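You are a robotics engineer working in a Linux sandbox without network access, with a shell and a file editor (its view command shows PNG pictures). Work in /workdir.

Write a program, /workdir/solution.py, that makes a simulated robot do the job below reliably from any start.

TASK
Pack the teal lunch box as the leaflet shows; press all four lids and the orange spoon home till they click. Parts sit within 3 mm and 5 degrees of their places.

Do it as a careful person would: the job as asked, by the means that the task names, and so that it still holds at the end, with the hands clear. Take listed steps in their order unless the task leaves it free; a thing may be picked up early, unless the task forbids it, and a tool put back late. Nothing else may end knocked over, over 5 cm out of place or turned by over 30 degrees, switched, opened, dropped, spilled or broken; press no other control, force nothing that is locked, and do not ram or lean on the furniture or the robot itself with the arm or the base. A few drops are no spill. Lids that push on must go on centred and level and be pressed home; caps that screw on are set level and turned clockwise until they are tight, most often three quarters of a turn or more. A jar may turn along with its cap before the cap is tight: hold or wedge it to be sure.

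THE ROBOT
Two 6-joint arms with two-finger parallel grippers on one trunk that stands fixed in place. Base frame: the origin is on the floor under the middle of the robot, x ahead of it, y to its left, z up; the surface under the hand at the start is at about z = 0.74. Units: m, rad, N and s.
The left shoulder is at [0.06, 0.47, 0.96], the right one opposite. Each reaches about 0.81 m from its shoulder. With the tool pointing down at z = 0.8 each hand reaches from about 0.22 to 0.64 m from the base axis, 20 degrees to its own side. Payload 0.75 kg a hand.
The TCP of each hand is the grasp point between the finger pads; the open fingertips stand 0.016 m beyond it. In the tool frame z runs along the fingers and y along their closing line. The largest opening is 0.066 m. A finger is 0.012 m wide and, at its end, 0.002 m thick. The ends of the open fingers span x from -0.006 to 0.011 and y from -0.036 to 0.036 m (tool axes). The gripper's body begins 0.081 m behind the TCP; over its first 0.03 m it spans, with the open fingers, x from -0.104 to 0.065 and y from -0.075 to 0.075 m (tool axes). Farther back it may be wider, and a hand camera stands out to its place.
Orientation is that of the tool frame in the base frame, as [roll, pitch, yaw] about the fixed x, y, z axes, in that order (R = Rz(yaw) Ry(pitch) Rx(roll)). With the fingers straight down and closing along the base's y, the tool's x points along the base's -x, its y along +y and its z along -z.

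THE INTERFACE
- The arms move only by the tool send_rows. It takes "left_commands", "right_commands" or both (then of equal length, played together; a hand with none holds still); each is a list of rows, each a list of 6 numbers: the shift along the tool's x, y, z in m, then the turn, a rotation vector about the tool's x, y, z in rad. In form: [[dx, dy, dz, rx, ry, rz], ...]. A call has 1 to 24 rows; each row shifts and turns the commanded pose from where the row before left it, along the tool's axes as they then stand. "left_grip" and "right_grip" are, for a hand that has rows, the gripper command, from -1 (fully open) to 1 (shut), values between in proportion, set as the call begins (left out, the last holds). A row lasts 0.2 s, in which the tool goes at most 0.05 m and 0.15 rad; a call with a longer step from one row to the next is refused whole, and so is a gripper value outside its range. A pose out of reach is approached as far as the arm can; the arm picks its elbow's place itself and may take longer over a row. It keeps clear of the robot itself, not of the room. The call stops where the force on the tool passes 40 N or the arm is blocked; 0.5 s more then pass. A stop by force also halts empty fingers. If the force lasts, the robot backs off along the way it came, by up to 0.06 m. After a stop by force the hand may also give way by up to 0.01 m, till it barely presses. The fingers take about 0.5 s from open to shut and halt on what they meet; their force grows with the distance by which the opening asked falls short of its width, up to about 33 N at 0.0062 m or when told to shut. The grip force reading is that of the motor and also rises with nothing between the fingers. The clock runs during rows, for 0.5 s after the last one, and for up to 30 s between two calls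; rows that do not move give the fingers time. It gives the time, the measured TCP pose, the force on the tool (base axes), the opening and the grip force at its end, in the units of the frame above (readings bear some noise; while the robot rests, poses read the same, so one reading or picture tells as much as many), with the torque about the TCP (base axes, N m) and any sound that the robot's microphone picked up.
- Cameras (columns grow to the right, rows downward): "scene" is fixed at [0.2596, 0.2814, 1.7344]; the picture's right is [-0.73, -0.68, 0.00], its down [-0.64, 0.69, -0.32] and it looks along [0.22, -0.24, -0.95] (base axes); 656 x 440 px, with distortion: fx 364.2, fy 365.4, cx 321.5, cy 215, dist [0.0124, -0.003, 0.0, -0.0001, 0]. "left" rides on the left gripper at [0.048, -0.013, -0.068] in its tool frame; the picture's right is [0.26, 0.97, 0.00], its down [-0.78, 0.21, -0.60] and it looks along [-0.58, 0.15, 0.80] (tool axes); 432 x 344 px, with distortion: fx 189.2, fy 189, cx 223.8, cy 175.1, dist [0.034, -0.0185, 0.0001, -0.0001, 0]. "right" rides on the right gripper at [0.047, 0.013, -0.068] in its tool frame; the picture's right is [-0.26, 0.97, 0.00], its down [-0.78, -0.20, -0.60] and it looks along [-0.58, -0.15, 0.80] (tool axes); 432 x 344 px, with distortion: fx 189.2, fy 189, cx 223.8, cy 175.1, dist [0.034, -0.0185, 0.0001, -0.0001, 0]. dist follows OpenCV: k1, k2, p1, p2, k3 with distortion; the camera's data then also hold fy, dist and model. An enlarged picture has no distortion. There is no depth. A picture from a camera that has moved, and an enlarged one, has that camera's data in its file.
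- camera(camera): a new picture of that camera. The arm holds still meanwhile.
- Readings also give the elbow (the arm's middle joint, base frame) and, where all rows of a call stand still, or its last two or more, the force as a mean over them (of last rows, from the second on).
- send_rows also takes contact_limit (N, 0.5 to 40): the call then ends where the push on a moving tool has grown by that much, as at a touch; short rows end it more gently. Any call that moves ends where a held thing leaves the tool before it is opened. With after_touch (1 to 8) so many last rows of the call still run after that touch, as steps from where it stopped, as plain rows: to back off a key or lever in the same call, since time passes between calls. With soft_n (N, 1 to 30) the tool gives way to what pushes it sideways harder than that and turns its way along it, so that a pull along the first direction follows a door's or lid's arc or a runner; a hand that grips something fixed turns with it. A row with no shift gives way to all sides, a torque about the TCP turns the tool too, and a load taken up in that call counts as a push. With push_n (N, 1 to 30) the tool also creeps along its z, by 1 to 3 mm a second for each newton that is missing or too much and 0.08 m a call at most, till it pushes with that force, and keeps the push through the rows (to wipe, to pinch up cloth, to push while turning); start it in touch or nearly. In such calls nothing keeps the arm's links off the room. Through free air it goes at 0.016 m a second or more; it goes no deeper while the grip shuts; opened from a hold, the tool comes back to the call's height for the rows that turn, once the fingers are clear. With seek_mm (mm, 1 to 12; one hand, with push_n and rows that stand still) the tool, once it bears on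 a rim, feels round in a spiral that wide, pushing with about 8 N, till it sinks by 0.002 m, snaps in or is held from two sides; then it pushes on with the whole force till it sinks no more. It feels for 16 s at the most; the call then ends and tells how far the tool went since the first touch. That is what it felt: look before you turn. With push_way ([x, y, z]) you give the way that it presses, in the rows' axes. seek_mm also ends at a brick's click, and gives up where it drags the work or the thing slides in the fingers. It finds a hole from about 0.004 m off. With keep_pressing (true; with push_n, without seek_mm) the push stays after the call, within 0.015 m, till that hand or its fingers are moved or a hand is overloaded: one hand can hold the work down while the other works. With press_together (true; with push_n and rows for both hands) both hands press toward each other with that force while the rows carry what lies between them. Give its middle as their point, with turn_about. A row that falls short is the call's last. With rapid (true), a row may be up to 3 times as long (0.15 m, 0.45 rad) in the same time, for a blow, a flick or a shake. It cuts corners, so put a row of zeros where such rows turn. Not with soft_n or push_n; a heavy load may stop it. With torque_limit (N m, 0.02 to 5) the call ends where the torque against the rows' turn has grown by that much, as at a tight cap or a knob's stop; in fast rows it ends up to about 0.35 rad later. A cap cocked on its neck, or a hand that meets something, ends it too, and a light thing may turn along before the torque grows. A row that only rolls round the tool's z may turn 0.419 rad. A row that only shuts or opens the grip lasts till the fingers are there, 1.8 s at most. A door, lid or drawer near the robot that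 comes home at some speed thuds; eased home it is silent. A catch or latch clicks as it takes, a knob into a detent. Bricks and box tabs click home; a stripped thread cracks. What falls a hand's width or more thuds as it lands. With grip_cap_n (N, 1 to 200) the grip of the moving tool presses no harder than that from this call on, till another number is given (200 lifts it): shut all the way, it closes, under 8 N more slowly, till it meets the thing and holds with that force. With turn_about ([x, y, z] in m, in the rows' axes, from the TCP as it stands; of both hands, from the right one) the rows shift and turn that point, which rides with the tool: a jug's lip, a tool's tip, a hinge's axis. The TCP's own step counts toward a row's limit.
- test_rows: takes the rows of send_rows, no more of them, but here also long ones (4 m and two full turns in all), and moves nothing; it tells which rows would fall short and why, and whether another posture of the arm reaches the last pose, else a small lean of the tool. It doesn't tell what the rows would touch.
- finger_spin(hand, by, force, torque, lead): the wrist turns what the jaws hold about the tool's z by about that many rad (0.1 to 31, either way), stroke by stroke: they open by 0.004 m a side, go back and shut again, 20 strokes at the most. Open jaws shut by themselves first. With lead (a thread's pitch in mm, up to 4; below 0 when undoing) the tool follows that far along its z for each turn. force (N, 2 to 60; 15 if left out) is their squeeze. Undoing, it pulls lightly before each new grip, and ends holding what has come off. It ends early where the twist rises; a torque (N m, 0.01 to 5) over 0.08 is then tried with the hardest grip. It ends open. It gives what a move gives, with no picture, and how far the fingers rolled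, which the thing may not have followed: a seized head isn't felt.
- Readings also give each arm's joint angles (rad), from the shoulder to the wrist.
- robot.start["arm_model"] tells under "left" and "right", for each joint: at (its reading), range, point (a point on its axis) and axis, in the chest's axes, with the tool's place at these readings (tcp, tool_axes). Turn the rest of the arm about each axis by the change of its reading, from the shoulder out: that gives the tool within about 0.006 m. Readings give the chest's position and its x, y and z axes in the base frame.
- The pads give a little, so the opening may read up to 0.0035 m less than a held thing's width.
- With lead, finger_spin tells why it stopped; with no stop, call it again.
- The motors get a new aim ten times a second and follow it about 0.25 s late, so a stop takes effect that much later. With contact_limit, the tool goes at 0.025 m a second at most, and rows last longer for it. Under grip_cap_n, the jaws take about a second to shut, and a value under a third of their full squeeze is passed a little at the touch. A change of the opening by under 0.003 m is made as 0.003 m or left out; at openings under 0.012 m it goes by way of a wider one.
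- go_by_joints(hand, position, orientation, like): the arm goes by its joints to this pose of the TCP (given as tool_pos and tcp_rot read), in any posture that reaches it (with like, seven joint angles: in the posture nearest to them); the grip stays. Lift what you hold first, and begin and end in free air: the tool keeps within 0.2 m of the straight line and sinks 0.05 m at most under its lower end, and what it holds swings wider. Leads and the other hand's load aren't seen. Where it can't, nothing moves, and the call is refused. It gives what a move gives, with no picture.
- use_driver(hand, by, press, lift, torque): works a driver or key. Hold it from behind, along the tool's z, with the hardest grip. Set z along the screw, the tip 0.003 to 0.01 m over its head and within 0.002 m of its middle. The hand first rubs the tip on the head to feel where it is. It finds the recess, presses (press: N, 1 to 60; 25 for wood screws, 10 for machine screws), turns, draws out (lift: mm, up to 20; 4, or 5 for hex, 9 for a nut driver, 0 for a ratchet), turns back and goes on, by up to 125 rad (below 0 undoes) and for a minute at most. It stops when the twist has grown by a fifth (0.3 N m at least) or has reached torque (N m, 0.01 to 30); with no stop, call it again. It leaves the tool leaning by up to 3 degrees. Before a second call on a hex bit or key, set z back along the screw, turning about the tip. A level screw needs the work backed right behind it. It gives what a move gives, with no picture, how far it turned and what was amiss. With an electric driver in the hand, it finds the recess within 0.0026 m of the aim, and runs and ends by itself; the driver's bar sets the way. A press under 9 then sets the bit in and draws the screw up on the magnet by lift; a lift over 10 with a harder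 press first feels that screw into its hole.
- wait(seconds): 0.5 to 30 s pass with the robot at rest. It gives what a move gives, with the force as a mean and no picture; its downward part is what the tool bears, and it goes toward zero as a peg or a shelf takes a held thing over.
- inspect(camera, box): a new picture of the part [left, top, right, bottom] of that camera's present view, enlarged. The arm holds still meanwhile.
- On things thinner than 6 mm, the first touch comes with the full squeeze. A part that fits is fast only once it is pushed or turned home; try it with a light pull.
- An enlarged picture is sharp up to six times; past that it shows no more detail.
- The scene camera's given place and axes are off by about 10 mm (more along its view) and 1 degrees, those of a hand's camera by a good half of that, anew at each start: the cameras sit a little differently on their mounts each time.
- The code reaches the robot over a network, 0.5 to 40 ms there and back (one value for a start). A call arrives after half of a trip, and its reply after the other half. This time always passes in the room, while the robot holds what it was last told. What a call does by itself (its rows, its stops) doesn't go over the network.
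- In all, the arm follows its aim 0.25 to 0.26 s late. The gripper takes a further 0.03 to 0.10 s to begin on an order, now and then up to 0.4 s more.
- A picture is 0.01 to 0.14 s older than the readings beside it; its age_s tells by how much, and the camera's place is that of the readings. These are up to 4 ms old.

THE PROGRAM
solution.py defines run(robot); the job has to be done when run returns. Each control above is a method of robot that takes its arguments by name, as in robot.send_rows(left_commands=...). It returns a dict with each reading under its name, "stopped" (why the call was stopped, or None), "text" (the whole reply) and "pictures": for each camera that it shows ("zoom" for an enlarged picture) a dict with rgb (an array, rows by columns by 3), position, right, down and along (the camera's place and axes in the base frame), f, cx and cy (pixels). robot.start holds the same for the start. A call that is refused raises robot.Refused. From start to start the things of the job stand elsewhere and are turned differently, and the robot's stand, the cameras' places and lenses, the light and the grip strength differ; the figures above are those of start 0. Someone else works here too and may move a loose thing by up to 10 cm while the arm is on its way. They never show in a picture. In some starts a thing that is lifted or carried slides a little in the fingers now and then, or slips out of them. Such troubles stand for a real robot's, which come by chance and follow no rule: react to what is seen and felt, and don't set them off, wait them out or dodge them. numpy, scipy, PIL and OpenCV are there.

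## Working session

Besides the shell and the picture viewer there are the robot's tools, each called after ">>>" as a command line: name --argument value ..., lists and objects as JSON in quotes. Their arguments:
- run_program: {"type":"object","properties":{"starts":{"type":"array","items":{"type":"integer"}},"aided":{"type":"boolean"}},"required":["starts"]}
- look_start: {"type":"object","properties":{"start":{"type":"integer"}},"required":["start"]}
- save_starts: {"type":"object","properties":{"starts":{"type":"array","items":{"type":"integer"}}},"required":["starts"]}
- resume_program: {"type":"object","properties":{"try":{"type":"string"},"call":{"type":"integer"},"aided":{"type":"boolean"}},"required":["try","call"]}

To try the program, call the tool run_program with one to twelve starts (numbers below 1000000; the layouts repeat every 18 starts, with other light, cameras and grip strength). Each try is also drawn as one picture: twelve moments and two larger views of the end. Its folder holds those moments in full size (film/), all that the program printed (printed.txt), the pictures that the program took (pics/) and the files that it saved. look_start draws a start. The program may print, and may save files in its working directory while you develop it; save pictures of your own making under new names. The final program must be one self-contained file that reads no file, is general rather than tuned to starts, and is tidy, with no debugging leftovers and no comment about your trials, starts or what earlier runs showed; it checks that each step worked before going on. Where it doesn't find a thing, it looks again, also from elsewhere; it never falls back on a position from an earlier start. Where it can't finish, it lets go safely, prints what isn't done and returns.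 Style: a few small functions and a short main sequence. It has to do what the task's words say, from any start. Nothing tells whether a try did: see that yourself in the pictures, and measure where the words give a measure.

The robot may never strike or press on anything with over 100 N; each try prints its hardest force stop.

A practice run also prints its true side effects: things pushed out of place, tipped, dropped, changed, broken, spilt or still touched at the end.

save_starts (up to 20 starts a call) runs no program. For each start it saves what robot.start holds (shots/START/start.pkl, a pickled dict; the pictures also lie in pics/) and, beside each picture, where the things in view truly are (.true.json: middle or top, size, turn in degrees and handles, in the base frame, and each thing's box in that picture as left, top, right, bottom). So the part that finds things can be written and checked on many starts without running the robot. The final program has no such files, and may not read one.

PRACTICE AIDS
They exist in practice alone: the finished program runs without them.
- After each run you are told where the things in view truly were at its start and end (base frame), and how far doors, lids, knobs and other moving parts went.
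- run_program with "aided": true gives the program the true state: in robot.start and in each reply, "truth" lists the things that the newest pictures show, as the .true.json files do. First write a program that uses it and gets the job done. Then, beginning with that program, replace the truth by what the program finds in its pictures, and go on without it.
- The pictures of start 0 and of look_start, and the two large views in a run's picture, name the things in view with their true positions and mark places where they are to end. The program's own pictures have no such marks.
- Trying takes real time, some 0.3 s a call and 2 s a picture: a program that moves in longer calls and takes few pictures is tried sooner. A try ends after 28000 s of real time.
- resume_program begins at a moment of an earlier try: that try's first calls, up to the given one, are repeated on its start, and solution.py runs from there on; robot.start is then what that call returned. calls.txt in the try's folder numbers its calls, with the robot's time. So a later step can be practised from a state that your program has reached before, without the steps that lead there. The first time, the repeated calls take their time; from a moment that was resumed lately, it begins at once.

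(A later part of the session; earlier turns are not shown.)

```bash
cd /workdir; cat src/70_work.py
```

```text
# ---------------------------------------------------------------- moving and looking

VIEWS = ((0.55, 65, 0), (0.42, 72, 25), (0.42, 55, -25), (0.45, 85, 0))  # distance, elevation and bearing


def above(bench, hand, tool, margin, gap):
    """That tool pose over the given one in which hand and load stay gap above all that is within margin of them."""
    depth = Relief(bench.standing(), tool[:3, 3], margin).depth(tool, hand.hull())
    return raised(tool, max(depth + gap, 0))


def travel(bench, hand, goal):
    """Goes to goal over the top of all things."""
    tops = [apply(thing.pose, thing.points)[:, 2].max() for thing in bench.standing() if thing.radius < 0.3]
    ceiling, hull = max(tops + [TABLE + 0.06]) + 0.025, hand.hull()
    start, end = (raised(tool, max(ceiling - apply(tool, hull)[:, 2].min(), 0)) for tool in (hand.tool.pose, goal))
    hand.go(start, end, goal, speed=FAST)


def snap(hands, *things):
    """Pictures by these hands; one that is far from the things takes a close-up of them."""
    points = np.vstack([apply(thing.pose, thing.points) for thing in things])
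    return {hand: hand.picture(points if norm(points.mean(0) - hand.tool.pose[:3, 3]) > 0.2 else None) for hand in hands}


def watch(bench, hand):
    """Takes an empty hand aside, to where its camera has the box in view."""
    goal = hand.view(bench.box.pose[:3, 3] + (0, 0, 0.12), 0.39, 29)
    if not hand.load and norm(offset(hand.tool.pose, goal)[:3]) > 0.04:
        travel(bench, hand, goal)
        if bench.box.found:
            bench.adjust(snap([hand], bench.box), bench.box)


def seek(bench, hand, things, middle, reach, holders=()):
    """Looks for things around middle from one viewpoint after another. Holders gives likely places, by a thing's name."""
    for view in VIEWS:
        missing = [thing for thing in things if not thing.found]
        if not missing:
            break
        travel(bench, hand, hand.view(middle, *view))
        if not hand.mount_known:
            hand.find_mount()
        pictures = {hand: hand.picture(middle + grid((reach, reach, 0), reach))}
        bench.adjust(pictures)
        for thing in missing:
            likely = [place for place in dict(holders).get(thing.name, ()) if len(bench.vacant(thing, place[None, :3, 3]))]
            if not bench.choose(thing, pictures, likely, STANDING, 0.3):
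                bench.choose(thing, pictures, bench.candidates(thing, pictures[hand], middle, reach))
            if thing.found and thing.radius > 0.1:
                bench.adjust(pictures, loose={thing: STANDING if likely else ROUGH})
    return all(thing.found for thing in things)


def find_again(bench, thing):
    """Looks for a thing that is not where the map has it: nearby first, then farther around."""
    thing.attach(None)
    thing.found, middle = False, thing.pose[:3, 3] * (1, 1, 0) + (0, 0, TABLE)
    hand = min(bench.hands, key=lambda hand: norm(hand.shoulder - middle) + (hand.load is not None))
    watch(bench, bench.other(hand))
    hand.grip(WIDE_OPEN)
    if not any(seek(bench, hand, [thing], middle, reach) for reach in (0.14, 0.3)):
        raise Trouble(f"the {thing.name} is not to be found")
    if thing is not bench.box and (np.abs(inv(bench.box.pose) @ thing.pose)[:2, 3] < (0.11, 0.075)).all():
        thing.attach(bench.box)


def require(bench, matches, thing, least):
    """Counts a thing as lost unless it and what it carries have shown in the pictures."""
    if max(matches[thing].share, total(matches, bench.family(thing)).share) < least:
        thing.found = False
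        raise Trouble(f"the {thing.name} is not where it was")


# ---------------------------------------------------------------- handling things

def take(bench, hand, thing, grip, grips, squeeze=200):
    """Grips a thing, after two looks from close by."""
    watch(bench, bench.other(hand))
    hand.grip(WIDE_OPEN)
    travel(bench, hand, above(bench, hand, thing.pose @ grip, 25 * MM, 25 * MM))
    for _ in range(2):
        pictures = snap([hand], thing)
        require(bench, bench.adjust(pictures, thing), thing, 0.4)
        if thing.ends > 1 and bench.choose(thing, pictures, [thing.local, thing.local @ at(yaw=180)], PACKED, lead=10) > 1:
            raise Trouble(f"the {thing.name} lies the other way round")
        gate = above(bench, hand, thing.pose @ grip, 7 * MM, 6 * MM)
        if hand.miss(gate, TIP) > 1.5 * MM:
            hand.approach(raised(gate, 12 * MM), gate, TIP, 1.5 * MM)
    hand.grip(grips.loose if bench.box in thing.chain()[1:] else grips.wide)
    if not hand.lower(TIP, thing.pose @ grip):
        raise Trouble(f"the fingers met something on their way down to the {thing.name}")
    hand.creep(thing.pose @ grip, TIP, 2 * MM)
    hand.grip(0, squeeze)
    if not hand.holds(grips.width):
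        raise Trouble(f"the fingers did not close on the {thing.name} as they should")


def let_go(bench, hand, grips):
    """Opens the fingers a little, and draws them straight up till they are clear."""
    hand.relax()
    hand.grip(grips.loose)
    hand.load = None
    hand.go(above(bench, hand, hand.tool.pose, 10 * MM, 20 * MM))


def stand_box(bench, jobs):
    """Slides the box by its wall to where both hands reach their places in it, unless it stands there."""
    box, slide = bench.box, choose_stand(bench, jobs)
    if slide:
        hand, grip, stand = slide
        try:
            take(bench, hand, box, grip, WALL_GRIPS)
            box.attach(hand.tool)
            hand.go(stand @ inv(box.local))
        finally:
            box.local, box.parent = flat(*box.pose[:2, 3], TABLE, yaw_of(box.pose)), None
            let_go(bench, hand, WALL_GRIPS)
        find_again(bench, box)


def fetch(bench, job):
    """Takes a thing and lifts it clear."""
    hand, thing = job.hand, job.thing
    grip = choose_grip(bench, job)
    take(bench, hand, thing, grip, job.grips, job.squeeze)
    if bench.box not in thing.chain():
        job.origin = thing.parent or Body("table", [Space(block((0, 1), (0, 1), (0, 1)))]), thing.local
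    thing.attach(hand.tool)
    thing.local[1, 3] = inv(grip)[1, 3]
    hand.load = thing
    hand.go(raised(hand.tool.pose, 25 * MM), speed=SLOW)


def check_load(bench, job):
    """Sees how the held thing lies in the fingers and to its host."""
    hand, thing, base = job.hand, job.thing, job.host.chain()[-1]
    if not hand.holds(job.grips.width):
        raise Trouble(f"the {thing.name} has slipped out")
    pictures = snap(bench.hands, base, thing)
    matches = bench.adjust(pictures, base)
    if matches[thing].share < 0.72 and bench.has_slid(hand, pictures):
        matches = bench.adjust(pictures, base)
    require(bench, matches, base, 0.25)


def aim(bench, job, tool, step, play):
    """Brings the held thing to a step from its seat, and looks whether it is there."""
    hand = job.hand
    for _ in range(3):
        spot = apply(job.thing.local, job.thing.middle)
        hand.approach(above(bench, hand, raised(tool(step), 12 * MM), 4 * MM, 8 * MM), tool(step), spot, play)
        check_load(bench, job)
        if hand.miss(tool(step), spot) < 1.4 * play:
            break


def insert(bench, job):
    """Brings the held thing to its first gate, and lowers it through the others. Tells whether it has got to its seat."""
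    hand, thing, gate = job.hand, job.thing, job.gates[0]
    way_round, rise = choose_seat(bench, job)

    def tool(step):
        return job.place @ step @ way_round @ inv(thing.local)

    aim(bench, job, tool, raised(gate, (above(bench, hand, tool(gate), 6 * MM, 6 * MM) - tool(gate))[2, 3]), 2.5 * MM)
    aim(bench, job, tool, gate, job.play)
    spot = apply(thing.local, thing.middle)
    if job.soft:
        if not hand.lower(spot, *map(tool, job.gates[1:]), tool(pose((0, 0, rise + 3 * MM)))):
            return False
        check_load(bench, job)
        hand.creep(tool(pose((0, 0, rise + 2 * MM))), spot, 1.2 * MM)
    hand.lower(spot, *map(tool, job.gates[1:] * (not job.soft)), tool(pose((0, 0, rise - 1.5 * MM))))
    check_load(bench, job)
    aside, height, _ = job.misfit()
    return aside < 3 * MM and height < rise + job.stroke + 3.5 * MM


def deliver(bench, job):
    """Puts the held thing on its seat, and lets go."""
    hand, thing, clicks = job.hand, job.thing, job.hand.clicks
    hover = job.place @ job.gates[0] @ choose_seat(bench, job)[0] @ inv(thing.local)
    travel(bench, hand, above(bench, hand, hover, 25 * MM, 25 * MM))
    check_load(bench, job)
    if not insert(bench, job):
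        raise Trouble(f"the {thing.name} did not go down on to its seat")
    if job.push:
        hand.press(job.push, apply(thing.local, thing.middle))
    job.clicked = hand.clicks > clicks
    thing.attach(job.host)
    thing.local[2, 3] = job.seat[2, 3] + job.stroke * (not job.clicked)
    let_go(bench, hand, job.grips)


def check_seat(bench, job):
    """Looks where a thing has come to lie."""
    thing, base = job.thing, job.host.chain()[-1]
    job.hand.grip(WIDE_OPEN)
    matches = bench.adjust(snap(bench.hands, base), base, {thing: RELEASED})
    if job.clicked:
        thing.local = job.seat @ at(yaw=yaw_of(inv(job.seat) @ thing.local) / DEG * (thing.period < np.pi))
        return
    require(bench, matches, thing, 0.3)
    if not job.seated():
        raise Trouble(f"the {thing.name} does not sit right")
    if not job.stroke:
        thing.local = flat(*apply(thing.local, thing.middle)[:2], job.seat[2, 3], yaw_of(thing.local))


def tamp(bench, job):
    """Presses a thing home with the shut fingertips."""
    hand, thing, clicks = job.hand, job.thing, job.hand.clicks
    top = apply(thing.pose, (*apply(job.grips.tools[0], TIP)[:2], thing.points[:, 2].max()))
    goal = pose(top - apply(hand.tool.pose, TIP)) @ hand.tool.pose
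    hand.grip(0)
    hand.approach(raised(goal, 22 * MM), raised(goal, 10 * MM), TIP, 1.5 * MM)
    hand.lower(TIP, goal)
    hand.press(36, TIP)
    job.clicked = hand.clicks > clicks
    hand.go(above(bench, hand, hand.tool.pose, 10 * MM, 20 * MM))


def put_back(bench, job):
    """Sets the held thing down where it came from."""
    host, seat = job.origin
    deliver(bench, replace(job, host=host, seat=seat, gates=(at(z=22),), stroke=0, push=0))


def recover(bench, job):
    """After a mishap: frees the hand from what it touches, and finds what has been lost."""
    hand, thing = job.hand, job.thing
    if hand.load and not hand.holds(job.grips.width):
        thing.attach(None)
        hand.load, thing.found = None, False
    if hand.load:
        hand.go(above(bench, hand, raised(hand.tool.pose, 10 * MM), 6 * MM, 10 * MM))
    else:
        hand.grip(max(hand.width + 3 * MM, job.grips.loose))
        hand.go(above(bench, hand, raised(hand.tool.pose, 30 * MM), 10 * MM, 20 * MM))
    if hand.load and not bench.box.found:
        travel(bench, hand, pose((0, -hand.sign * 0.2, 0.06)) @ hand.tool.pose)
    for lost in (bench.box, thing):
        if not lost.found:
            find_again(bench, lost)


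def pack(bench, job, rest):
    """Gets one part on to its seat, in as many attempts as it takes. The rest are the jobs still to come."""
    for attempt in range(8):
        try:
            if attempt:
                recover(bench, job)
            if attempt == 4 and job.hand.load and job.origin:
                put_back(bench, job)
            if not job.hand.load:
                if attempt or job.thing.name == "long divider":
                    stand_box(bench, [job] + rest)
                fetch(bench, job)
            deliver(bench, job)
            check_seat(bench, job)
            for _ in range(2):
                if not job.done():
                    tamp(bench, job)
                    check_seat(bench, job)
            if job.done():
                return
        except Trouble as trouble:
            print(f"{job.thing.name}: {trouble}")
    raise Trouble(f"the {job.thing.name} could not be packed")
```

```bash
cd /workdir; for k in 15 10 7; do echo "=== $k"; ./lg 015_start$k 0 9999 -q | cut -c1-230 | head -70; done
```

```text
=== 15
13 survey londiv [-3.5 0.5 0.1] shodiv [-10.4 -1.6 0.1] shodiv [-9.8 -1.4 0.1]
13 choose_stand -> (array([485.5, -14.2]), 169, ('right', '[112.5 48 48] [0 0 -90]', array([401.5, -62.2]), 175)) cpu 0.3
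25 lower True [-1.1 -1.2 -2 -0.2 0.6 0]
26 creep 1 [-0.3 -0.2 -1.2]
31 find_again teal lunch box
35 fetch lunch box lid
35 choose_grip -> [0 0 12] [0 0 180] cpu 0.1
46 lower True [-0.9 0.8 0.7 -0.2 0.1 -0.3]
77 lower True [1.2 0.6 1.4 -0.4 0.1 -0.1]
86 !! {'heard': 'snap'} ['heard: snap']
87 press [-0.1 -0.3 -1.2 0 0.1 -0.1] 0.3:1 0:6 -0.1:13 -0.2:14 -0.3:19 -0.4:21 -1.6:29* -1.1:2
93 END lunch box lid [0 0 0] clicked true [0 0 37] yaw -0 tilt [0] map-true [0 0 -0.4]
93 fetch orange spoon
93 choose_grip -> [-20 0 3.5] [-24 0 180] cpu 0.1
109 lower True [-1.6 -0.2 -1.3 0.1 0.8 -0.5]
112 creep 3 [-3.6 -0.3 -1.6]
117 TROUBLE orange spoon: its place can't be reached as it is held
118 TROUBLE orange spoon: its place can't be reached as it is held
119 TROUBLE orange spoon: its place can't be reached as it is held
120 TROUBLE orange spoon: its place can't be reached as it is held
121 put_back orange spoon
121 TROUBLE orange spoon: its place can't be reached as it is held
122 TROUBLE orange spoon: its place can't be reached as it is held
123 TROUBLE orange spoon: its place can't be reached as it is held
124 TROUBLE orange spoon: its place can't be reached as it is held
124 Traceback (most recent call last):
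  File "solution.py", line 1627, in run
    try: main(TAP)
         ~~~~^^^^^
  File "solution.py", line 1642, in main
    pack(b, job, jobs[k + 1:])
    ~~~~^^^^^^^^^^^^^^^^^^^^^^
  File "solution.py", line 1460, in pack
    raise Trouble(f"the {job.thing.name} could not be packed")
<run_path>.Trouble: the orange spoon could not be packed

124 cpu 24.5
=== 10
21 survey londiv [-2.3 -0.5 0.1] shodiv [-9.3 -0.6 0.1] shodiv [-7.7 -1.7 0.1]
21 choose_stand -> (array([495.9 , -29.2]), 176, None) cpu 0.4
21 fetch lunch box lid
21 choose_grip -> [0 0 14.8] [-35 0 180] cpu 0.1
38 lower True [-4 -1 -1 -0.3 0.8 -0.4]
41 creep 3 [-1 0.2 -0.7]
46 TROUBLE lunch box lid: the teal lunch box is not where it was
48 find_again teal lunch box
54 TROUBLE lunch box lid: the teal lunch box is not where it was
56 find_again teal lunch box
62 TROUBLE lunch box lid: the teal lunch box is not where it was
64 find_again teal lunch box
70 TROUBLE lunch box lid: the teal lunch box is not where it was
72 find_again teal lunch box
75 put_back lunch box lid
100 lower True [3.2 0.8 1.4 0.7 0.3 -0.3]
102 TROUBLE lunch box lid: the lunch box lid did not go down on to its seat
106 TROUBLE lunch box lid: the teal lunch box is not where it was
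108 find_again teal lunch box
114 TROUBLE lunch box lid: the teal lunch box is not where it was
116 find_again teal lunch box
122 TROUBLE lunch box lid: the teal lunch box is not where it was
122 Traceback (most recent call last):
  File "solution.py", line 1627, in run
    try: main(TAP)
         ~~~~^^^^^
  File "solution.py", line 1642, in main
    pack(b, job, jobs[k + 1:])
    ~~~~^^^^^^^^^^^^^^^^^^^^^^
  File "solution.py", line 1460, in pack
    raise Trouble(f"the {job.thing.name} could not be packed")
<run_path>.Trouble: the lunch box lid could not be packed

122 cpu 42.6
=== 7
28 Traceback (most recent call last):
  File "solution.py", line 1627, in run
    try: main(TAP)
         ~~~~^^^^^
  File "solution.py", line 1634, in main
    survey(b, jobs)
    ~~~~~~^^^^^^^^^
  File "solution.py", line 1517, in survey
    raise Trouble("not found: " + ", ".join(part.name for part in parts if not part.found))
<run_path>.Trouble: not found: lunch box lid, orange spoon

28 cpu 29.8
```

```bash
cd /workdir; cat show; ./lg 015_start7 0 30 | cut -c1-250; ls runs/015_start7 | head -40; ./lg 015_start10 40 62 -v | cut -c1-250
```

```text
#!/bin/bash
# show RUN cols names... : overlays side by side into pics/a.png
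cd /workdir; rm -f pics/a.png; python3 - "$@" <<'PY'
import sys,cv2,numpy as np,glob
run,cols,names=sys.argv[1],int(sys.argv[2]),sys.argv[3:]
ims=[]
for n in names:
    r=run
    if ':' in n: r,n=n.split(':')
    f=f'runs/{r}/v{int(n[:-1]):04d}{n[-1]}.jpg'; im=cv2.resize(cv2.imread(f),(864,688))
    w=min(864,1728//cols); im=cv2.resize(im,(w,w*688//864),interpolation=cv2.INTER_AREA); cv2.putText(im,r+' '+n,(4,16),0,.5,(255,255,255),1); ims.append(im)
while len(ims)%cols: ims.append(ims[0]*0)
cv2.imwrite('pics/a.png',np.vstack([np.hstack(ims[i:i+cols]) for i in range(0,len(ims),cols)]))
PY
5 look l [0 0 0 0 0 0]
5 look l [-0.7 -0.2 0.4 0.1 0.3 -0.1]
5 look l [0 -0.1 -0.1 0 0 0] tealunbox:.44/73
5 seek -> True cpu 1.8
7 look l [4.2 -9.4 -3.7 1.3 0 0] tealunbox:.59/66
7 seek -> True cpu 1.3
9 look l [-10.1 -28.5 0.5 1.8 -1.1 -2.5] tealunbox:.79/132
12 look r [-10.1 -24.2 19.6 -1.1 1.5 -1] tealunbox:.85/58
12 look r [-0.1 0 0.2 0 0 0] tealunbox:.84/58
12 seek -> True cpu 0.7
14 look r [-3 -2.1 -11.6 0.5 -1 0.4] tealunbox:.59/107
16 look r [3.6 -11 -2.4 0.9 0.2 0.1] tealunbox:.50/94
16 look r [0.1 -0.2 0.2 0.2 -0.1 0] tealunbox:.50/94
18 look r [0.2 -12.8 -5.8 1.5 0.1 -0.4] tealunbox:.89/127
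20 look r [-1.4 0.3 -3.4 0.3 -0.2 -0.1] tealunbox:.77/99
20 seek -> False cpu 16.3
22 look r [1.1 -3.8 1.5 0.3 -0.1 0.1] tealunbox:.76/92
24 look r [-0.9 0.7 4.4 -0.3 -0.2 -0.1] tealunbox:.92/70
26 look r [1.6 1.1 0.5 -0.1 0 0.1] tealunbox:.86/91
28 look r [-1.2 -0.8 3.5 0.1 -0.2 -0.2] tealunbox:.84/64
28 seek -> False cpu 8.8
28 Traceback (most recent call last):
  File "solution.py", line 1627, in run
    try: main(TAP)
         ~~~~^^^^^
  File "solution.py", line 1634, in main
    survey(b, jobs)
    ~~~~~~^^^^^^^^^
  File "solution.py", line 1517, in survey
    raise Trouble("not found: " + ", ".join(part.name for part in parts if not part.found))
<run_path>.Trouble: not found: lunch box lid, orange spoon

28 cpu 29.8
calls.txt
film
film.png
log.pkl
log.txt
pics
printed.txt
solution.py
states.pkl
v0005l.jpg
v0007l.jpg
v0009l.jpg
v0012r.jpg
v0014r.jpg
v0016r.jpg
v0018r.jpg
v0020r.jpg
v0022r.jpg
v0024r.jpg
v0026r.jpg
v0028r.jpg
41 creep 3 [-1 0.2 -0.7]
42 grip r 0 -> 15.4 32.6
43 deliver lunch box lid
43 choose_seat -> (0, np.float64(0)) cpu 0
46 look l [0 -0.3 -1.2 0.2 0.2 0] r [-5.9 5.2 4.1 0.6 -0.3 -0.4] tealunbox:.21/74 lunboxlid:.62/312
46 in hand [12.6 0 27.5] [179.9 35.1 -0.9] in box [4.2 0 78.5 0.1 -0.6 -0.6] true [-0.2 4 55] yaw -0 tilt [1] map-true [4.2 -4 8.1]
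46 TROUBLE lunch box lid: the teal lunch box is not where it was
48 find_again teal lunch box
49 grip l 65.9 -> 65.9 0
51 look l [-1.7 -3 1.2 0.1 -0.6 0.1] lunboxlid:.83/38
51 look l [-1.2 -0.6 0 0 0.1 0.1] tealunbox:.84/112 lunboxlid:.88/36
51 seek -> True cpu 2.1
51 deliver lunch box lid
51 choose_seat -> (0, np.float64(0)) cpu 0
54 look l [0 0.3 0.1 0.2 -0.1 0.1] r [0.4 0.9 -2.2 -0.1 1.2 0.2] tealunbox:.17/19 lunboxlid:.70/247
54 in hand [15.3 0.1 31.3] [179.9 35.7 -0.3] in box [-2.6 2.8 67.7 0.3 -1.8 -0.4] true [-5.3 5.7 47] yaw -1 tilt [0] map-true [2.3 -3 5.3]
54 TROUBLE lunch box lid: the teal lunch box is not where it was
56 find_again teal lunch box
57 grip l 65.9 -> 65.9 0
59 look l [0.6 -0.4 -1.2 -0.1 0.2 0]
59 look l [-2.8 -3.8 -0.7 -0.3 0.1 0.3] tealunbox:.83/117
59 seek -> True cpu 2.3
59 deliver lunch box lid
59 choose_seat -> (0, np.float64(0)) cpu 0
62 look l [-0.3 0.3 0.3 0 0 0] r [0.9 -0.4 0 0.1 0.1 0.3] tealunbox:.13/49 lunboxlid:.73/233
62 in hand [15.5 0.1 31.4] [-180 35.6 -0.1] in box [-2.1 3 75.3 0.2 -0.5 0.1] true [-5.3 5.7 55] yaw -0 tilt [1] map-true [3.1 -2.8 4.9]
62 TROUBLE lunch box lid: the teal lunch box is not where it was
```

```bash
cd /workdir; for k in 2 12; do echo "=== $k"; ./lg 015_start$k 0 9999 -q | cut -c1-230 | head -90; done
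```

```text
=== 2
13 survey londiv [-0.5 6.5 0.1] shodiv [-0.6 13.7 0.1] shodiv [-1.9 12.1 0.1]
13 choose_stand -> (array([472.9, 46.8]), -85, ('left', '[-35 -77.5 48] [0 0 0]', array([352.9, 22.8]), -91)) cpu 0.5
26 lower True [-0.5 0.7 -0.8 0.1 0.2 0.3]
31 find_again teal lunch box
35 fetch lunch box lid
35 choose_grip -> [0 0 13] [-12 0 0] cpu 0.1
48 lower True [0.7 0.1 0.8 0.5 0.3 -0.5]
63 lower True [-2 -0.1 4.1 -0.4 0.4 0]
74 press [-0.6 -4.4 0.4 -1.4 -1.1 0.5] -0.1:6 0.1:7 0.1:11 0:15 -0.1:18 -0.3:22 -0.5:30 -0.5:34 0.5:-1
80 END lunch box lid [7.5 2.8 1.7] true [8 -0.1 40] yaw 180 tilt [2] map-true [-15.4 0.3 -0.7]
80 TROUBLE lunch box lid: the lunch box lid does not sit right
82 choose_stand -> (array([362.6, 32.6]), 91, None) cpu 0.5
82 fetch lunch box lid
82 choose_grip -> [0 0 13] [-12 0 0] cpu 0.1
91 lower True [-0.4 -1.6 -1.1 -0.5 0.1 -0.2]
129 lower True [-1.2 1.1 4.1 -0.4 0.2 0.2]
140 press [-0.5 -2.2 0 -1.1 -1.2 0.9] 0:4 0.2:7 0.2:12 0.2:14 0.1:20 0:24 0:30 -0.1:32 0:-1
146 END lunch box lid [4.2 2 1.8] true [5 -0.2 40] yaw 180 tilt [2] map-true [-9.1 0.6 -1.4]
146 TROUBLE lunch box lid: the lunch box lid does not sit right
148 choose_stand -> (array([362.1, 31.7]), 91, None) cpu 0.4
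148 fetch lunch box lid
148 choose_grip -> [0 0 13] [-12 0 0] cpu 0.1
157 lower True [-0.2 -1.5 -1.6 -0.2 -0.1 0.4]
159 creep 2 [0.2 0.9 -1.3]
177 lower True [-1.1 2.2 4.5 0 0 0.5]
188 press [-0.2 -2.2 -0.1 -0.8 -0.7 0.2] -0.1:6 -0.1:6 0:11 -0.3:15 -0.3:18 -0.4:24 -0.4:27 -0.5:34 0:-1
194 END lunch box lid [2.7 1.9 1.7] true [4 -0.1 40] yaw -179 tilt [2] map-true [-6.6 0.4 -1.5]
194 TROUBLE lunch box lid: the lunch box lid does not sit right
196 choose_stand -> (array([361.5, 31.7]), 91, None) cpu 0.4
196 fetch lunch box lid
196 choose_grip -> [0 0 13] [-12 0 0] cpu 0.1
206 lower True [-0.2 -0.8 -0.6 0.2 -0.1 0.1]
234 lower True [2.1 4.5 4.8 0.3 -0.3 0.3]
236 TROUBLE lunch box lid: the lunch box lid did not go down on to its seat
237 put_back lunch box lid
259 lower True [1.7 2.6 1.5 -0.1 -0.1 0.7]
264 choose_stand -> (array([361.2, 35.8]), 91, ('right', '[-35 77.5 48] [0 0 0]', array([361.2, 35.8]), 85)) cpu 0.4
271 TROUBLE lunch box lid: the teal lunch box lies the other way round
273 choose_stand -> (array([360.4, 36]), -89, None) cpu 0.4
273 fetch lunch box lid
273 choose_grip -> [0 0 13] [-12 0 180] cpu 0.1
285 lower True [-3.9 -2.1 3.5 0 0.3 -0.4]
286 creep 1 [0 0.9 0]
288 Traceback (most recent call last):
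  File "solution.py", line 1627, in run
    try: main(TAP)
         ~~~~^^^^^
  File "solution.py", line 1642, in main
    pack(b, job, jobs[k + 1:])
    ~~~~^^^^^^^^^^^^^^^^^^^^^^
  File "solution.py", line 1450, in pack
    deliver(bench, job)
    ~~~~~~~^^^^^^^^^^^^
  File "solution.py", line 1616, in f2
    r = f(*a, **k)
  File "solution.py", line 1374, in deliver
    travel(bench, hand, above(bench, hand, hover, 25 * MM, 25 * MM))
    ~~~~~~^^^^^^^^^^^^^^^^^^^^^^^^^^^^^^^^^^^^^^^^^^^^^^^^^^^^^^^^^^
  File "solution.py", line 1207, in travel
    hand.go(start, end, goal, speed=FAST)
    ~~~~~~~^^^^^^^^^^^^^^^^^^^^^^^^^^^^^^
  File "solution.py", line 795, in go
    self.follow(sum(self.route(goals, speed), []))
    ~~~~~~~~~~~^^^^^^^^^^^^^^^^^^^^^^^^^^^^^^^^^^^
  File "solution.py", line 710, in follow
    self.send(aims + aims[-1:])
    ~~~~~~~~~^^^^^^^^^^^^^^^^^^
  File "solution.py", line 665, in send
    reply = self.robot.send_rows(**{self.side + "_commands": rows[first:first + 24]}, **options)
  File "solution.py", line 1535, in f
    if s.time > s.limit: raise TimeoutError
                         ^^^^^^^^^^^^^^^^^^
TimeoutError

288 cpu 54.2
=== 12
15 survey londiv [-0.8 -0.1 0.1] shodiv [1.1 7.4 0.1] shodiv [0.6 6.4 0.1]
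15 choose_stand -> (array([467.4, 27.3]), -92, ('left', '[-35 -77.5 48] [0 0 0]', array([335.4, 11.3]), -92)) cpu 0.6
26 lower True [-1.6 0.4 -1.6 0.1 0.1 -0.4]
28 creep 2 [0.1 -0.8 0.9]
33 find_again teal lunch box
37 fetch green guacamole pot
37 choose_grip -> [0 0 26.9] [-24 0 0] cpu 0.1
48 lower True [-1.1 -1.8 -1 0.4 0.4 -0.1]
49 creep 1 [0.6 -1.5 0.6]
65 lower True [-0.3 -1.9 2 1 -0.4 -0.6]
73 END green guacamole pot [0.9 0 0] true [-69 45 -5] yaw 149 tilt [0] map-true [-0.1 -0.4 0.4]
73 fetch green pot lid
73 choose_grip -> [0 0 2.5] [0 0 0] cpu 0.1
85 lower True [2 -1.9 0.7 -0.3 0.1 0.5]
87 creep 2 [0.1 -0.4 0.2]
104 lower True [1.1 -1.1 3 0.1 -0.1 -0.2]
109 press [0.1 0.6 -0.1 0.3 -0.4 -0.4] 0.1:3 -0.3:9 0.1:1
115 END green pot lid [1.1 1.7 0.4] true [-70 46 14] yaw 92 tilt [0] map-true [1 -0.5 0.6]
115 tamp green pot lid
120 lower True [0.9 0 0.8 0.3 0.3 0.3]
124 !! {'heard': 'snap'} ['heard: snap']
125 press [0.1 0.9 -1 0.4 -0.4 -0.4] -0.3:5 -0.6:10 -0.7:11 -1.6:13* -1.1:2
129 END green pot lid [0 0 0] clicked true [-70 46 13] yaw 92 tilt [0] map-true [0.3 -1.4 -0.1]
129 fetch lunch box lid
129 choose_grip -> [0 0 13] [-12 0 180] cpu 0.1
144 lower True [0.2 0.5 0.3 -0.1 0.2 -0.3]
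161 lower False [2 3.8 6.8 0.1 -0.3 -0.1]
163 SLID [0 -0.1 -0.1 0 0.1 0.2]
163 TROUBLE lunch box lid: the lunch box lid did not go down on to its seat
178 lower True [-0.6 1.1 3.6 0.1 0.2 -0.2]
189 press [-0.8 -0.6 -0.4 -1.2 -2 1.2] 0.1:3 0:9 -0.1:11 -0.2:16 -0.3:19 -0.4:22 -0.5:29 -0.8:33 -0.4:0
195 END lunch box lid [2.3 1.9 1.6] true [3 1 40] yaw 0 tilt [2] map-true [-0.8 -1.1 -1.5]
195 tamp lunch box lid
201 lower True [1.3 0.8 2 0 0.2 -0.3]
211 press [-1 -1 0.1 -0.9 -1.6 1.2] 0:4 -0.1:7 -0.2:12 -0.3:14 -0.4:20 -0.5:22 -0.3:30 -0.4:33 -0.5:36 0.1:2
215 END lunch box lid [2.9 1.8 1.6] true [5 1 40] yaw 0 tilt [2] map-true [-2.2 -1.4 -1.6]
215 TROUBLE lunch box lid: the lunch box lid does not sit right
217 choose_stand -> (array([341.1, 19.8]), -92, None) cpu 0.5
217 fetch lunch box lid
217 choose_grip -> [0 0 13] [-12 0 180] cpu 0.1
227 lower True [-0.3 0.1 -2 0.1 0.2 0.1]
242 lower True [-1 0.7 4.3 -0.5 0 0.3]
253 press [-0.6 -0.4 -0.3 -1 -1.6 0.7] -0.1:6 -0.2:8 -0.2:12 -0.3:16 -0.4:21 -0.5:25 -0.6:29 -0.7:31 -0.3:1
259 END lunch box lid [2.8 2 1.6] true [4 1 40] yaw 0 tilt [2] map-true [-1.4 -1.3 -1.4]
259 TROUBLE lunch box lid: the lunch box lid does not sit right
261 choose_stand -> (array([341.2 , 19.5]), -92, None) cpu 0.4
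261 fetch lunch box lid
261 choose_grip -> [0 0 13] [-12 0 180] cpu 0.1
270 lower True [-0.5 -0.1 -0.7 0.1 0 0.3]
295 lower False [1 3.5 5.5 0.3 -0.2 -0.1]
306 press [-0.4 0.2 -1.5 -1.1 -1.9 1.2] 0.2:2 -1:4 -1.4:10 -1.5:15 -1.6:19 -1.6:22 -1.8:26 -1.9:31 -1.4:-1
312 END lunch box lid [3.8 2 1.9] true [0 5 40] yaw 0 tilt [2] map-true [-1.4 -1.5 -1.4]
312 TROUBLE lunch box lid: the lunch box lid does not sit right
314 choose_stand -> (array([340.7, 19.1]), -92, None) cpu 0.4
314 fetch lunch box lid
314 choose_grip -> [0 0 13] [-12 0 180] cpu 0.1
314 Traceback (most recent call last):
  File "solution.py", line 1627, in run
    try: main(TAP)
         ~~~~^^^^^
  File "solution.py", line 1642, in main
    pack(b, job, jobs[k + 1:])
    ~~~~^^^^^^^^^^^^^^^^^^^^^^
  File "solution.py", line 1449, in pack
    fetch(bench, job)
    ~~~~~^^^^^^^^^^^^
  File "solution.py", line 1616, in f2
    r = f(*a, **k)
  File "solution.py", line 1316, in fetch
    take(bench, hand, thing, grip, job.grips, job.squeeze)
    ~~~~^^^^^^^^^^^^^^^^^^^^^^^^^^^^^^^^^^^^^^^^^^^^^^^^^^
  File "solution.py", line 1270, in take
    hand.grip(WIDE_OPEN)
    ~~~~~~~~~^^^^^^^^^^^
  File "solution.py", line 1610, in grip2
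    grip(h, w, *a); say(f'  grip {h.side[0]} {w / MM:.1f} -> {h.width / MM:.1f}', TAP.log[-1][2][h.side + '_grip_force'])
    ~~~~^^^^^^^^^^
  File "solution.py", line 833, in grip
    self.send([self.solve(self.command)] * (3 if squeeze > 8 else 9), grip_cap_n=squeeze, **{self.side + "_grip": order})
    ~~~~~~~~~^^^^^^^^^^^^^^^^^^^^^^^^^^^^^^^^^^^^^^^^^^^^^^^^^^^^^^^^^^^^^^^^^^^^^^^^^^^^^^^^^^^^^^^^^^^^^^^^^^^^^^^^^^^^
  File "solution.py", line 665, in send
    reply = self.robot.send_rows(**{self.side + "_commands": rows[first:first + 24]}, **options)
  File "solution.py", line 1535, in f
    if s.time > s.limit: raise TimeoutError
                         ^^^^^^^^^^^^^^^^^^
TimeoutError

314 cpu 57.6
```

```bash
cd /workdir; for k in 3 4 5; do echo "=== $k"; ./lg 015_start$k 0 9999 -q | cut -c1-200 | grep -v "^ \|^$" | head -90; done
```

```text
=== 3
13 survey londiv [4.4 -2 0.1] shodiv [2.1 4.9 0.1] shodiv [4.7 4.8 0.1]
13 choose_stand -> (array([542.9, 158.2]), -94, ('left', '[-112.5 -40 48] [0 0 90]', array([422.9, 126.2]), -88)) cpu 0.8
23 lower True [-3.5 1.3 -2.5 -0.1 0.1 -0.3]
26 creep 3 [-0.6 0 -0.7]
31 find_again teal lunch box
35 fetch long divider
35 choose_grip -> [65 0 32.8] [-35 0 180] cpu 0.1
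48 lower True [-4.8 -1.9 -6.1 -0.4 1.3 0.1]
49 creep 1 [-0.9 0.1 -0.4]
94 lower True [2 1.2 1.7 -0.2 0 -0.1]
102 END long divider [2.5 -1 0.7] true [0.2 11 -2] yaw 0 tilt [0] map-true [-2.3 0.7 -0.6]
102 TROUBLE long divider: the long divider does not sit right
104 choose_stand -> (array([429.6, 133.3]), -86, None) cpu 0.8
104 fetch long divider
104 choose_grip -> [65 0 36] [-43 0 180] cpu 0.1
119 lower True [-1.1 -0.1 0.3 -0.7 0.3 0.1]
121 !! {'stopped': 'stopped in row 7 (right hand): the held thing left the tool; the commanded pose is now the measured one', 'stopped in row 7 (right hand)': 'the held thing left the tool; the comman
121 TROUBLE long divider: the right arm was stopped: stopped in row 7 (right hand): the held thing left the tool; the commanded pose is now the measured one
123 find_again long divider
128 choose_stand -> (array([429, 131.2]), -86, None) cpu 0.8
128 fetch long divider
128 choose_grip -> [65 0 32.8] [-35 0 180] cpu 0.1
143 lower True [-2.3 -4.2 -5.3 -0.5 1.2 0.6]
146 creep 3 [0.4 -1.3 0.2]
172 lower False [2.3 1.2 5.3 -0.1 -0.2 0.2]
174 TROUBLE long divider: the long divider did not go down on to its seat
195 lower True [2.1 0.4 1.2 -0.6 -0.1 0]
203 END long divider [1.8 0 0] true [0.2 11 -2] yaw 0 tilt [0] map-true [1.3 0.5 0.4]
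203 fetch short divider
203 TROUBLE short divider: no grip reaches both the thing and its place
205 choose_stand -> (array([430.7, 132.8]), -85, None) cpu 0.6
205 fetch short divider
205 TROUBLE short divider: no grip reaches both the thing and its place
207 choose_stand -> (array([430.7, 132.8]), -85, None) cpu 0.6
207 fetch short divider
207 TROUBLE short divider: no grip reaches both the thing and its place
209 choose_stand -> (array([430.7, 132.8]), -85, None) cpu 0.6
209 fetch short divider
209 TROUBLE short divider: no grip reaches both the thing and its place
211 choose_stand -> (array([430.7, 132.8]), -85, None) cpu 0.5
211 fetch short divider
211 TROUBLE short divider: no grip reaches both the thing and its place
213 choose_stand -> (array([430.7, 132.8]), -85, None) cpu 0.5
213 fetch short divider
213 TROUBLE short divider: no grip reaches both the thing and its place
215 choose_stand -> (array([430.7, 132.8]), -85, None) cpu 0.6
215 fetch short divider
215 TROUBLE short divider: no grip reaches both the thing and its place
217 choose_stand -> (array([430.7, 132.8]), -85, None) cpu 0.6
217 fetch short divider
217 TROUBLE short divider: no grip reaches both the thing and its place
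217 Traceback (most recent call last):
<run_path>.Trouble: the short divider could not be packed
217 cpu 42.5
=== 4
19 survey londiv [6.8 -6.1 0.1] shodiv [11.5 -3.2 0.1] shodiv [12.8 -2.4 0.1]
19 choose_stand -> (array([511.8, 157.2]), -35, None) cpu 0.6
19 fetch green guacamole pot
19 choose_grip -> [0 0 26.9] [-24 0 0] cpu 0.1
32 lower True [0.6 0.5 0.4 0 0.1 0]
49 lower True [1.2 -1.6 2 0.2 0.4 -0.3]
57 END green guacamole pot [1.1 0 0] true [-69 45.1 -5] yaw 129 tilt [0] map-true [-0.5 -1.1 0.4]
57 fetch yellow queso pot
57 choose_grip -> [0 0 27.8] [-35 0 0] cpu 0.1
71 lower True [0.5 -0.8 0.5 -1.6 0.1 2.3]
99 lower False [3.7 0.9 6.3 0.7 -0.3 0.3]
101 TROUBLE yellow queso pot: the yellow queso pot did not go down on to its seat
125 lower True [0.4 -1.4 2.7 0.3 0 0.2]
133 END yellow queso pot [1.2 0 0] true [71.2 44.5 -5] yaw 45 tilt [0] map-true [-0.7 -0.6 0.4]
133 fetch green pot lid
133 choose_grip -> [0 0 2.5] [0 0 0] cpu 0.1
144 lower True [2.1 -0.9 1.1 -0.4 0 0.2]
146 creep 2 [0 -0.9 1.7]
165 lower True [0.1 0 1.9 0.9 -0.2 -0.2]
170 press [0.4 0.4 0.6 0.2 0 -0.1] 0.1:7 -0.2:12 0.6:2
176 END green pot lid [1.4 0.9 0.7] true [-69.7 43.7 14] yaw 72 tilt [0] map-true [0.1 0.8 -0.2]
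176 tamp green pot lid
180 lower True [0.1 -0.8 1.3 0.2 0.1 -0.6]
184 !! {'heard': 'snap'} ['heard: snap']
185 press [0.2 -0.1 -1.2 -0.1 -0.2 0.3] -0.2:4 -0.3:6 -0.7:10 -1.4:14* -1.3:3
189 END green pot lid [0 0 0] clicked true [-69.7 43.7 13] yaw 73 tilt [0] map-true [-0.1 -0.8 -0.1]
189 fetch yellow pot lid
189 choose_grip -> [0 0 5.2] [-35 0 0] cpu 0.1
203 lower True [1.1 -2 0.8 -0.9 0.1 -0.1]
205 creep 2 [0.6 -1.6 -0.3]
235 lower True [0.8 -0.6 3.2 -0.4 0 0.7]
239 !! {'heard': 'snap'} ['heard: snap']
240 press [-0.3 1.1 -1.3 -1.4 1.3 1.3] -0.5:8 -1.5:11* -1.3:0
246 END yellow pot lid [0 0 0] clicked true [70.7 45.4 13] yaw 31 tilt [0] map-true [-0.9 -0.3 -0.1]
248 cpu 53
=== 5
13 survey londiv [-1.2 6.5 0.1] shodiv [-0.9 6.6 0.1] shodiv [-0.7 9.7 0.1]
13 choose_stand -> (array([509.2, 9.3]), -92, ('right', '[75 -77.5 49] [-12 0 180]', array([389.2, 1.3]), -92)) cpu 0.6
21 lower True [-1.4 -1.9 -2.9 -0.2 -0.3 0.1]
22 creep 1 [0.1 -1 -0.5]
27 find_again teal lunch box
31 fetch long divider
31 choose_grip -> [-20 0 31.9] [-24 0 180] cpu 0.1
43 lower True [0.8 0.4 -0.1 0.7 0.2 0.6]
67 lower True [0.8 -1.6 2.1 -0.6 0 0.1]
75 END long divider [3 0.8 1] true [-0.2 11 -2] yaw 0 tilt [0] map-true [-2.8 -0.7 1.2]
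75 TROUBLE long divider: the long divider does not sit right
77 choose_stand -> (array([393.6, -5.4]), -90, None) cpu 0.5
77 fetch long divider
77 choose_grip -> [-20 0 31.9] [-24 0 180] cpu 0.1
87 lower True [-0.4 2.1 -0.5 0.1 0.1 0.6]
89 creep 2 [-0.3 0.2 -1.5]
110 lower True [0.4 -0.7 1.9 -0.9 -0.4 0.6]
118 END long divider [2.1 0 0] true [-0.2 11 -2] yaw 0 tilt [0] map-true [-1.8 0.2 0.4]
118 fetch foil burrito
118 choose_grip -> [15 0 15] [0 24 0] cpu 0.1
135 lower True [1 -1.4 0.3 0.1 0.1 0.1]
141 SLID [-10.2 -0.3 1.6 -0.3 -5.9 -0.3]
141 TROUBLE foil burrito: its place can't be reached as it is held
142 TROUBLE foil burrito: its place can't be reached as it is held
143 TROUBLE foil burrito: its place can't be reached as it is held
144 TROUBLE foil burrito: its place can't be reached as it is held
145 put_back foil burrito
160 lower True [0.2 -1.6 0.5 0.1 0.6 0.1]
162 SLID [3.6 0.5 -4.4 0.2 5.7 0.9]
165 creep 3 [0.6 -1.1 0.6]
166 lower True [0.6 -0.6 1 0.4 0.3 0.2]
171 choose_stand -> (array([395.3, -6.6]), -91, None) cpu 0.5
171 fetch foil burrito
171 choose_grip -> [15 0 15] [0 24 0] cpu 0.1
184 lower True [0.3 0 0.5 -0.1 0.5 0.6]
187 !! {'stopped': 'stopped in row 7 (left hand): the held thing left the tool; the commanded pose is now the measured one', 'stopped in row 7 (left hand)': 'the held thing left the tool; the commande
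187 TROUBLE foil burrito: the left arm was stopped: stopped in row 7 (left hand): the held thing left the tool; the commanded pose is now the measured one
189 find_again foil burrito
192 choose_stand -> (array([396.4, -6.6]), -91, None) cpu 0.5
192 fetch foil burrito
192 TROUBLE foil burrito: no grip reaches both the thing and its place
194 choose_stand -> (array([396.4, -6.6]), -91, None) cpu 0.5
194 fetch foil burrito
194 TROUBLE foil burrito: no grip reaches both the thing and its place
196 choose_stand -> (array([396.4, -6.6]), -91, None) cpu 0.4
196 fetch foil burrito
196 TROUBLE foil burrito: no grip reaches both the thing and its place
196 Traceback (most recent call last):
<run_path>.Trouble: the foil burrito could not be packed
196 cpu 43.9
```

```bash
cd /workdir; ./show 015_start7 3 12r 14r 16r 18r 20r 22r
```

```text
(no output)
```

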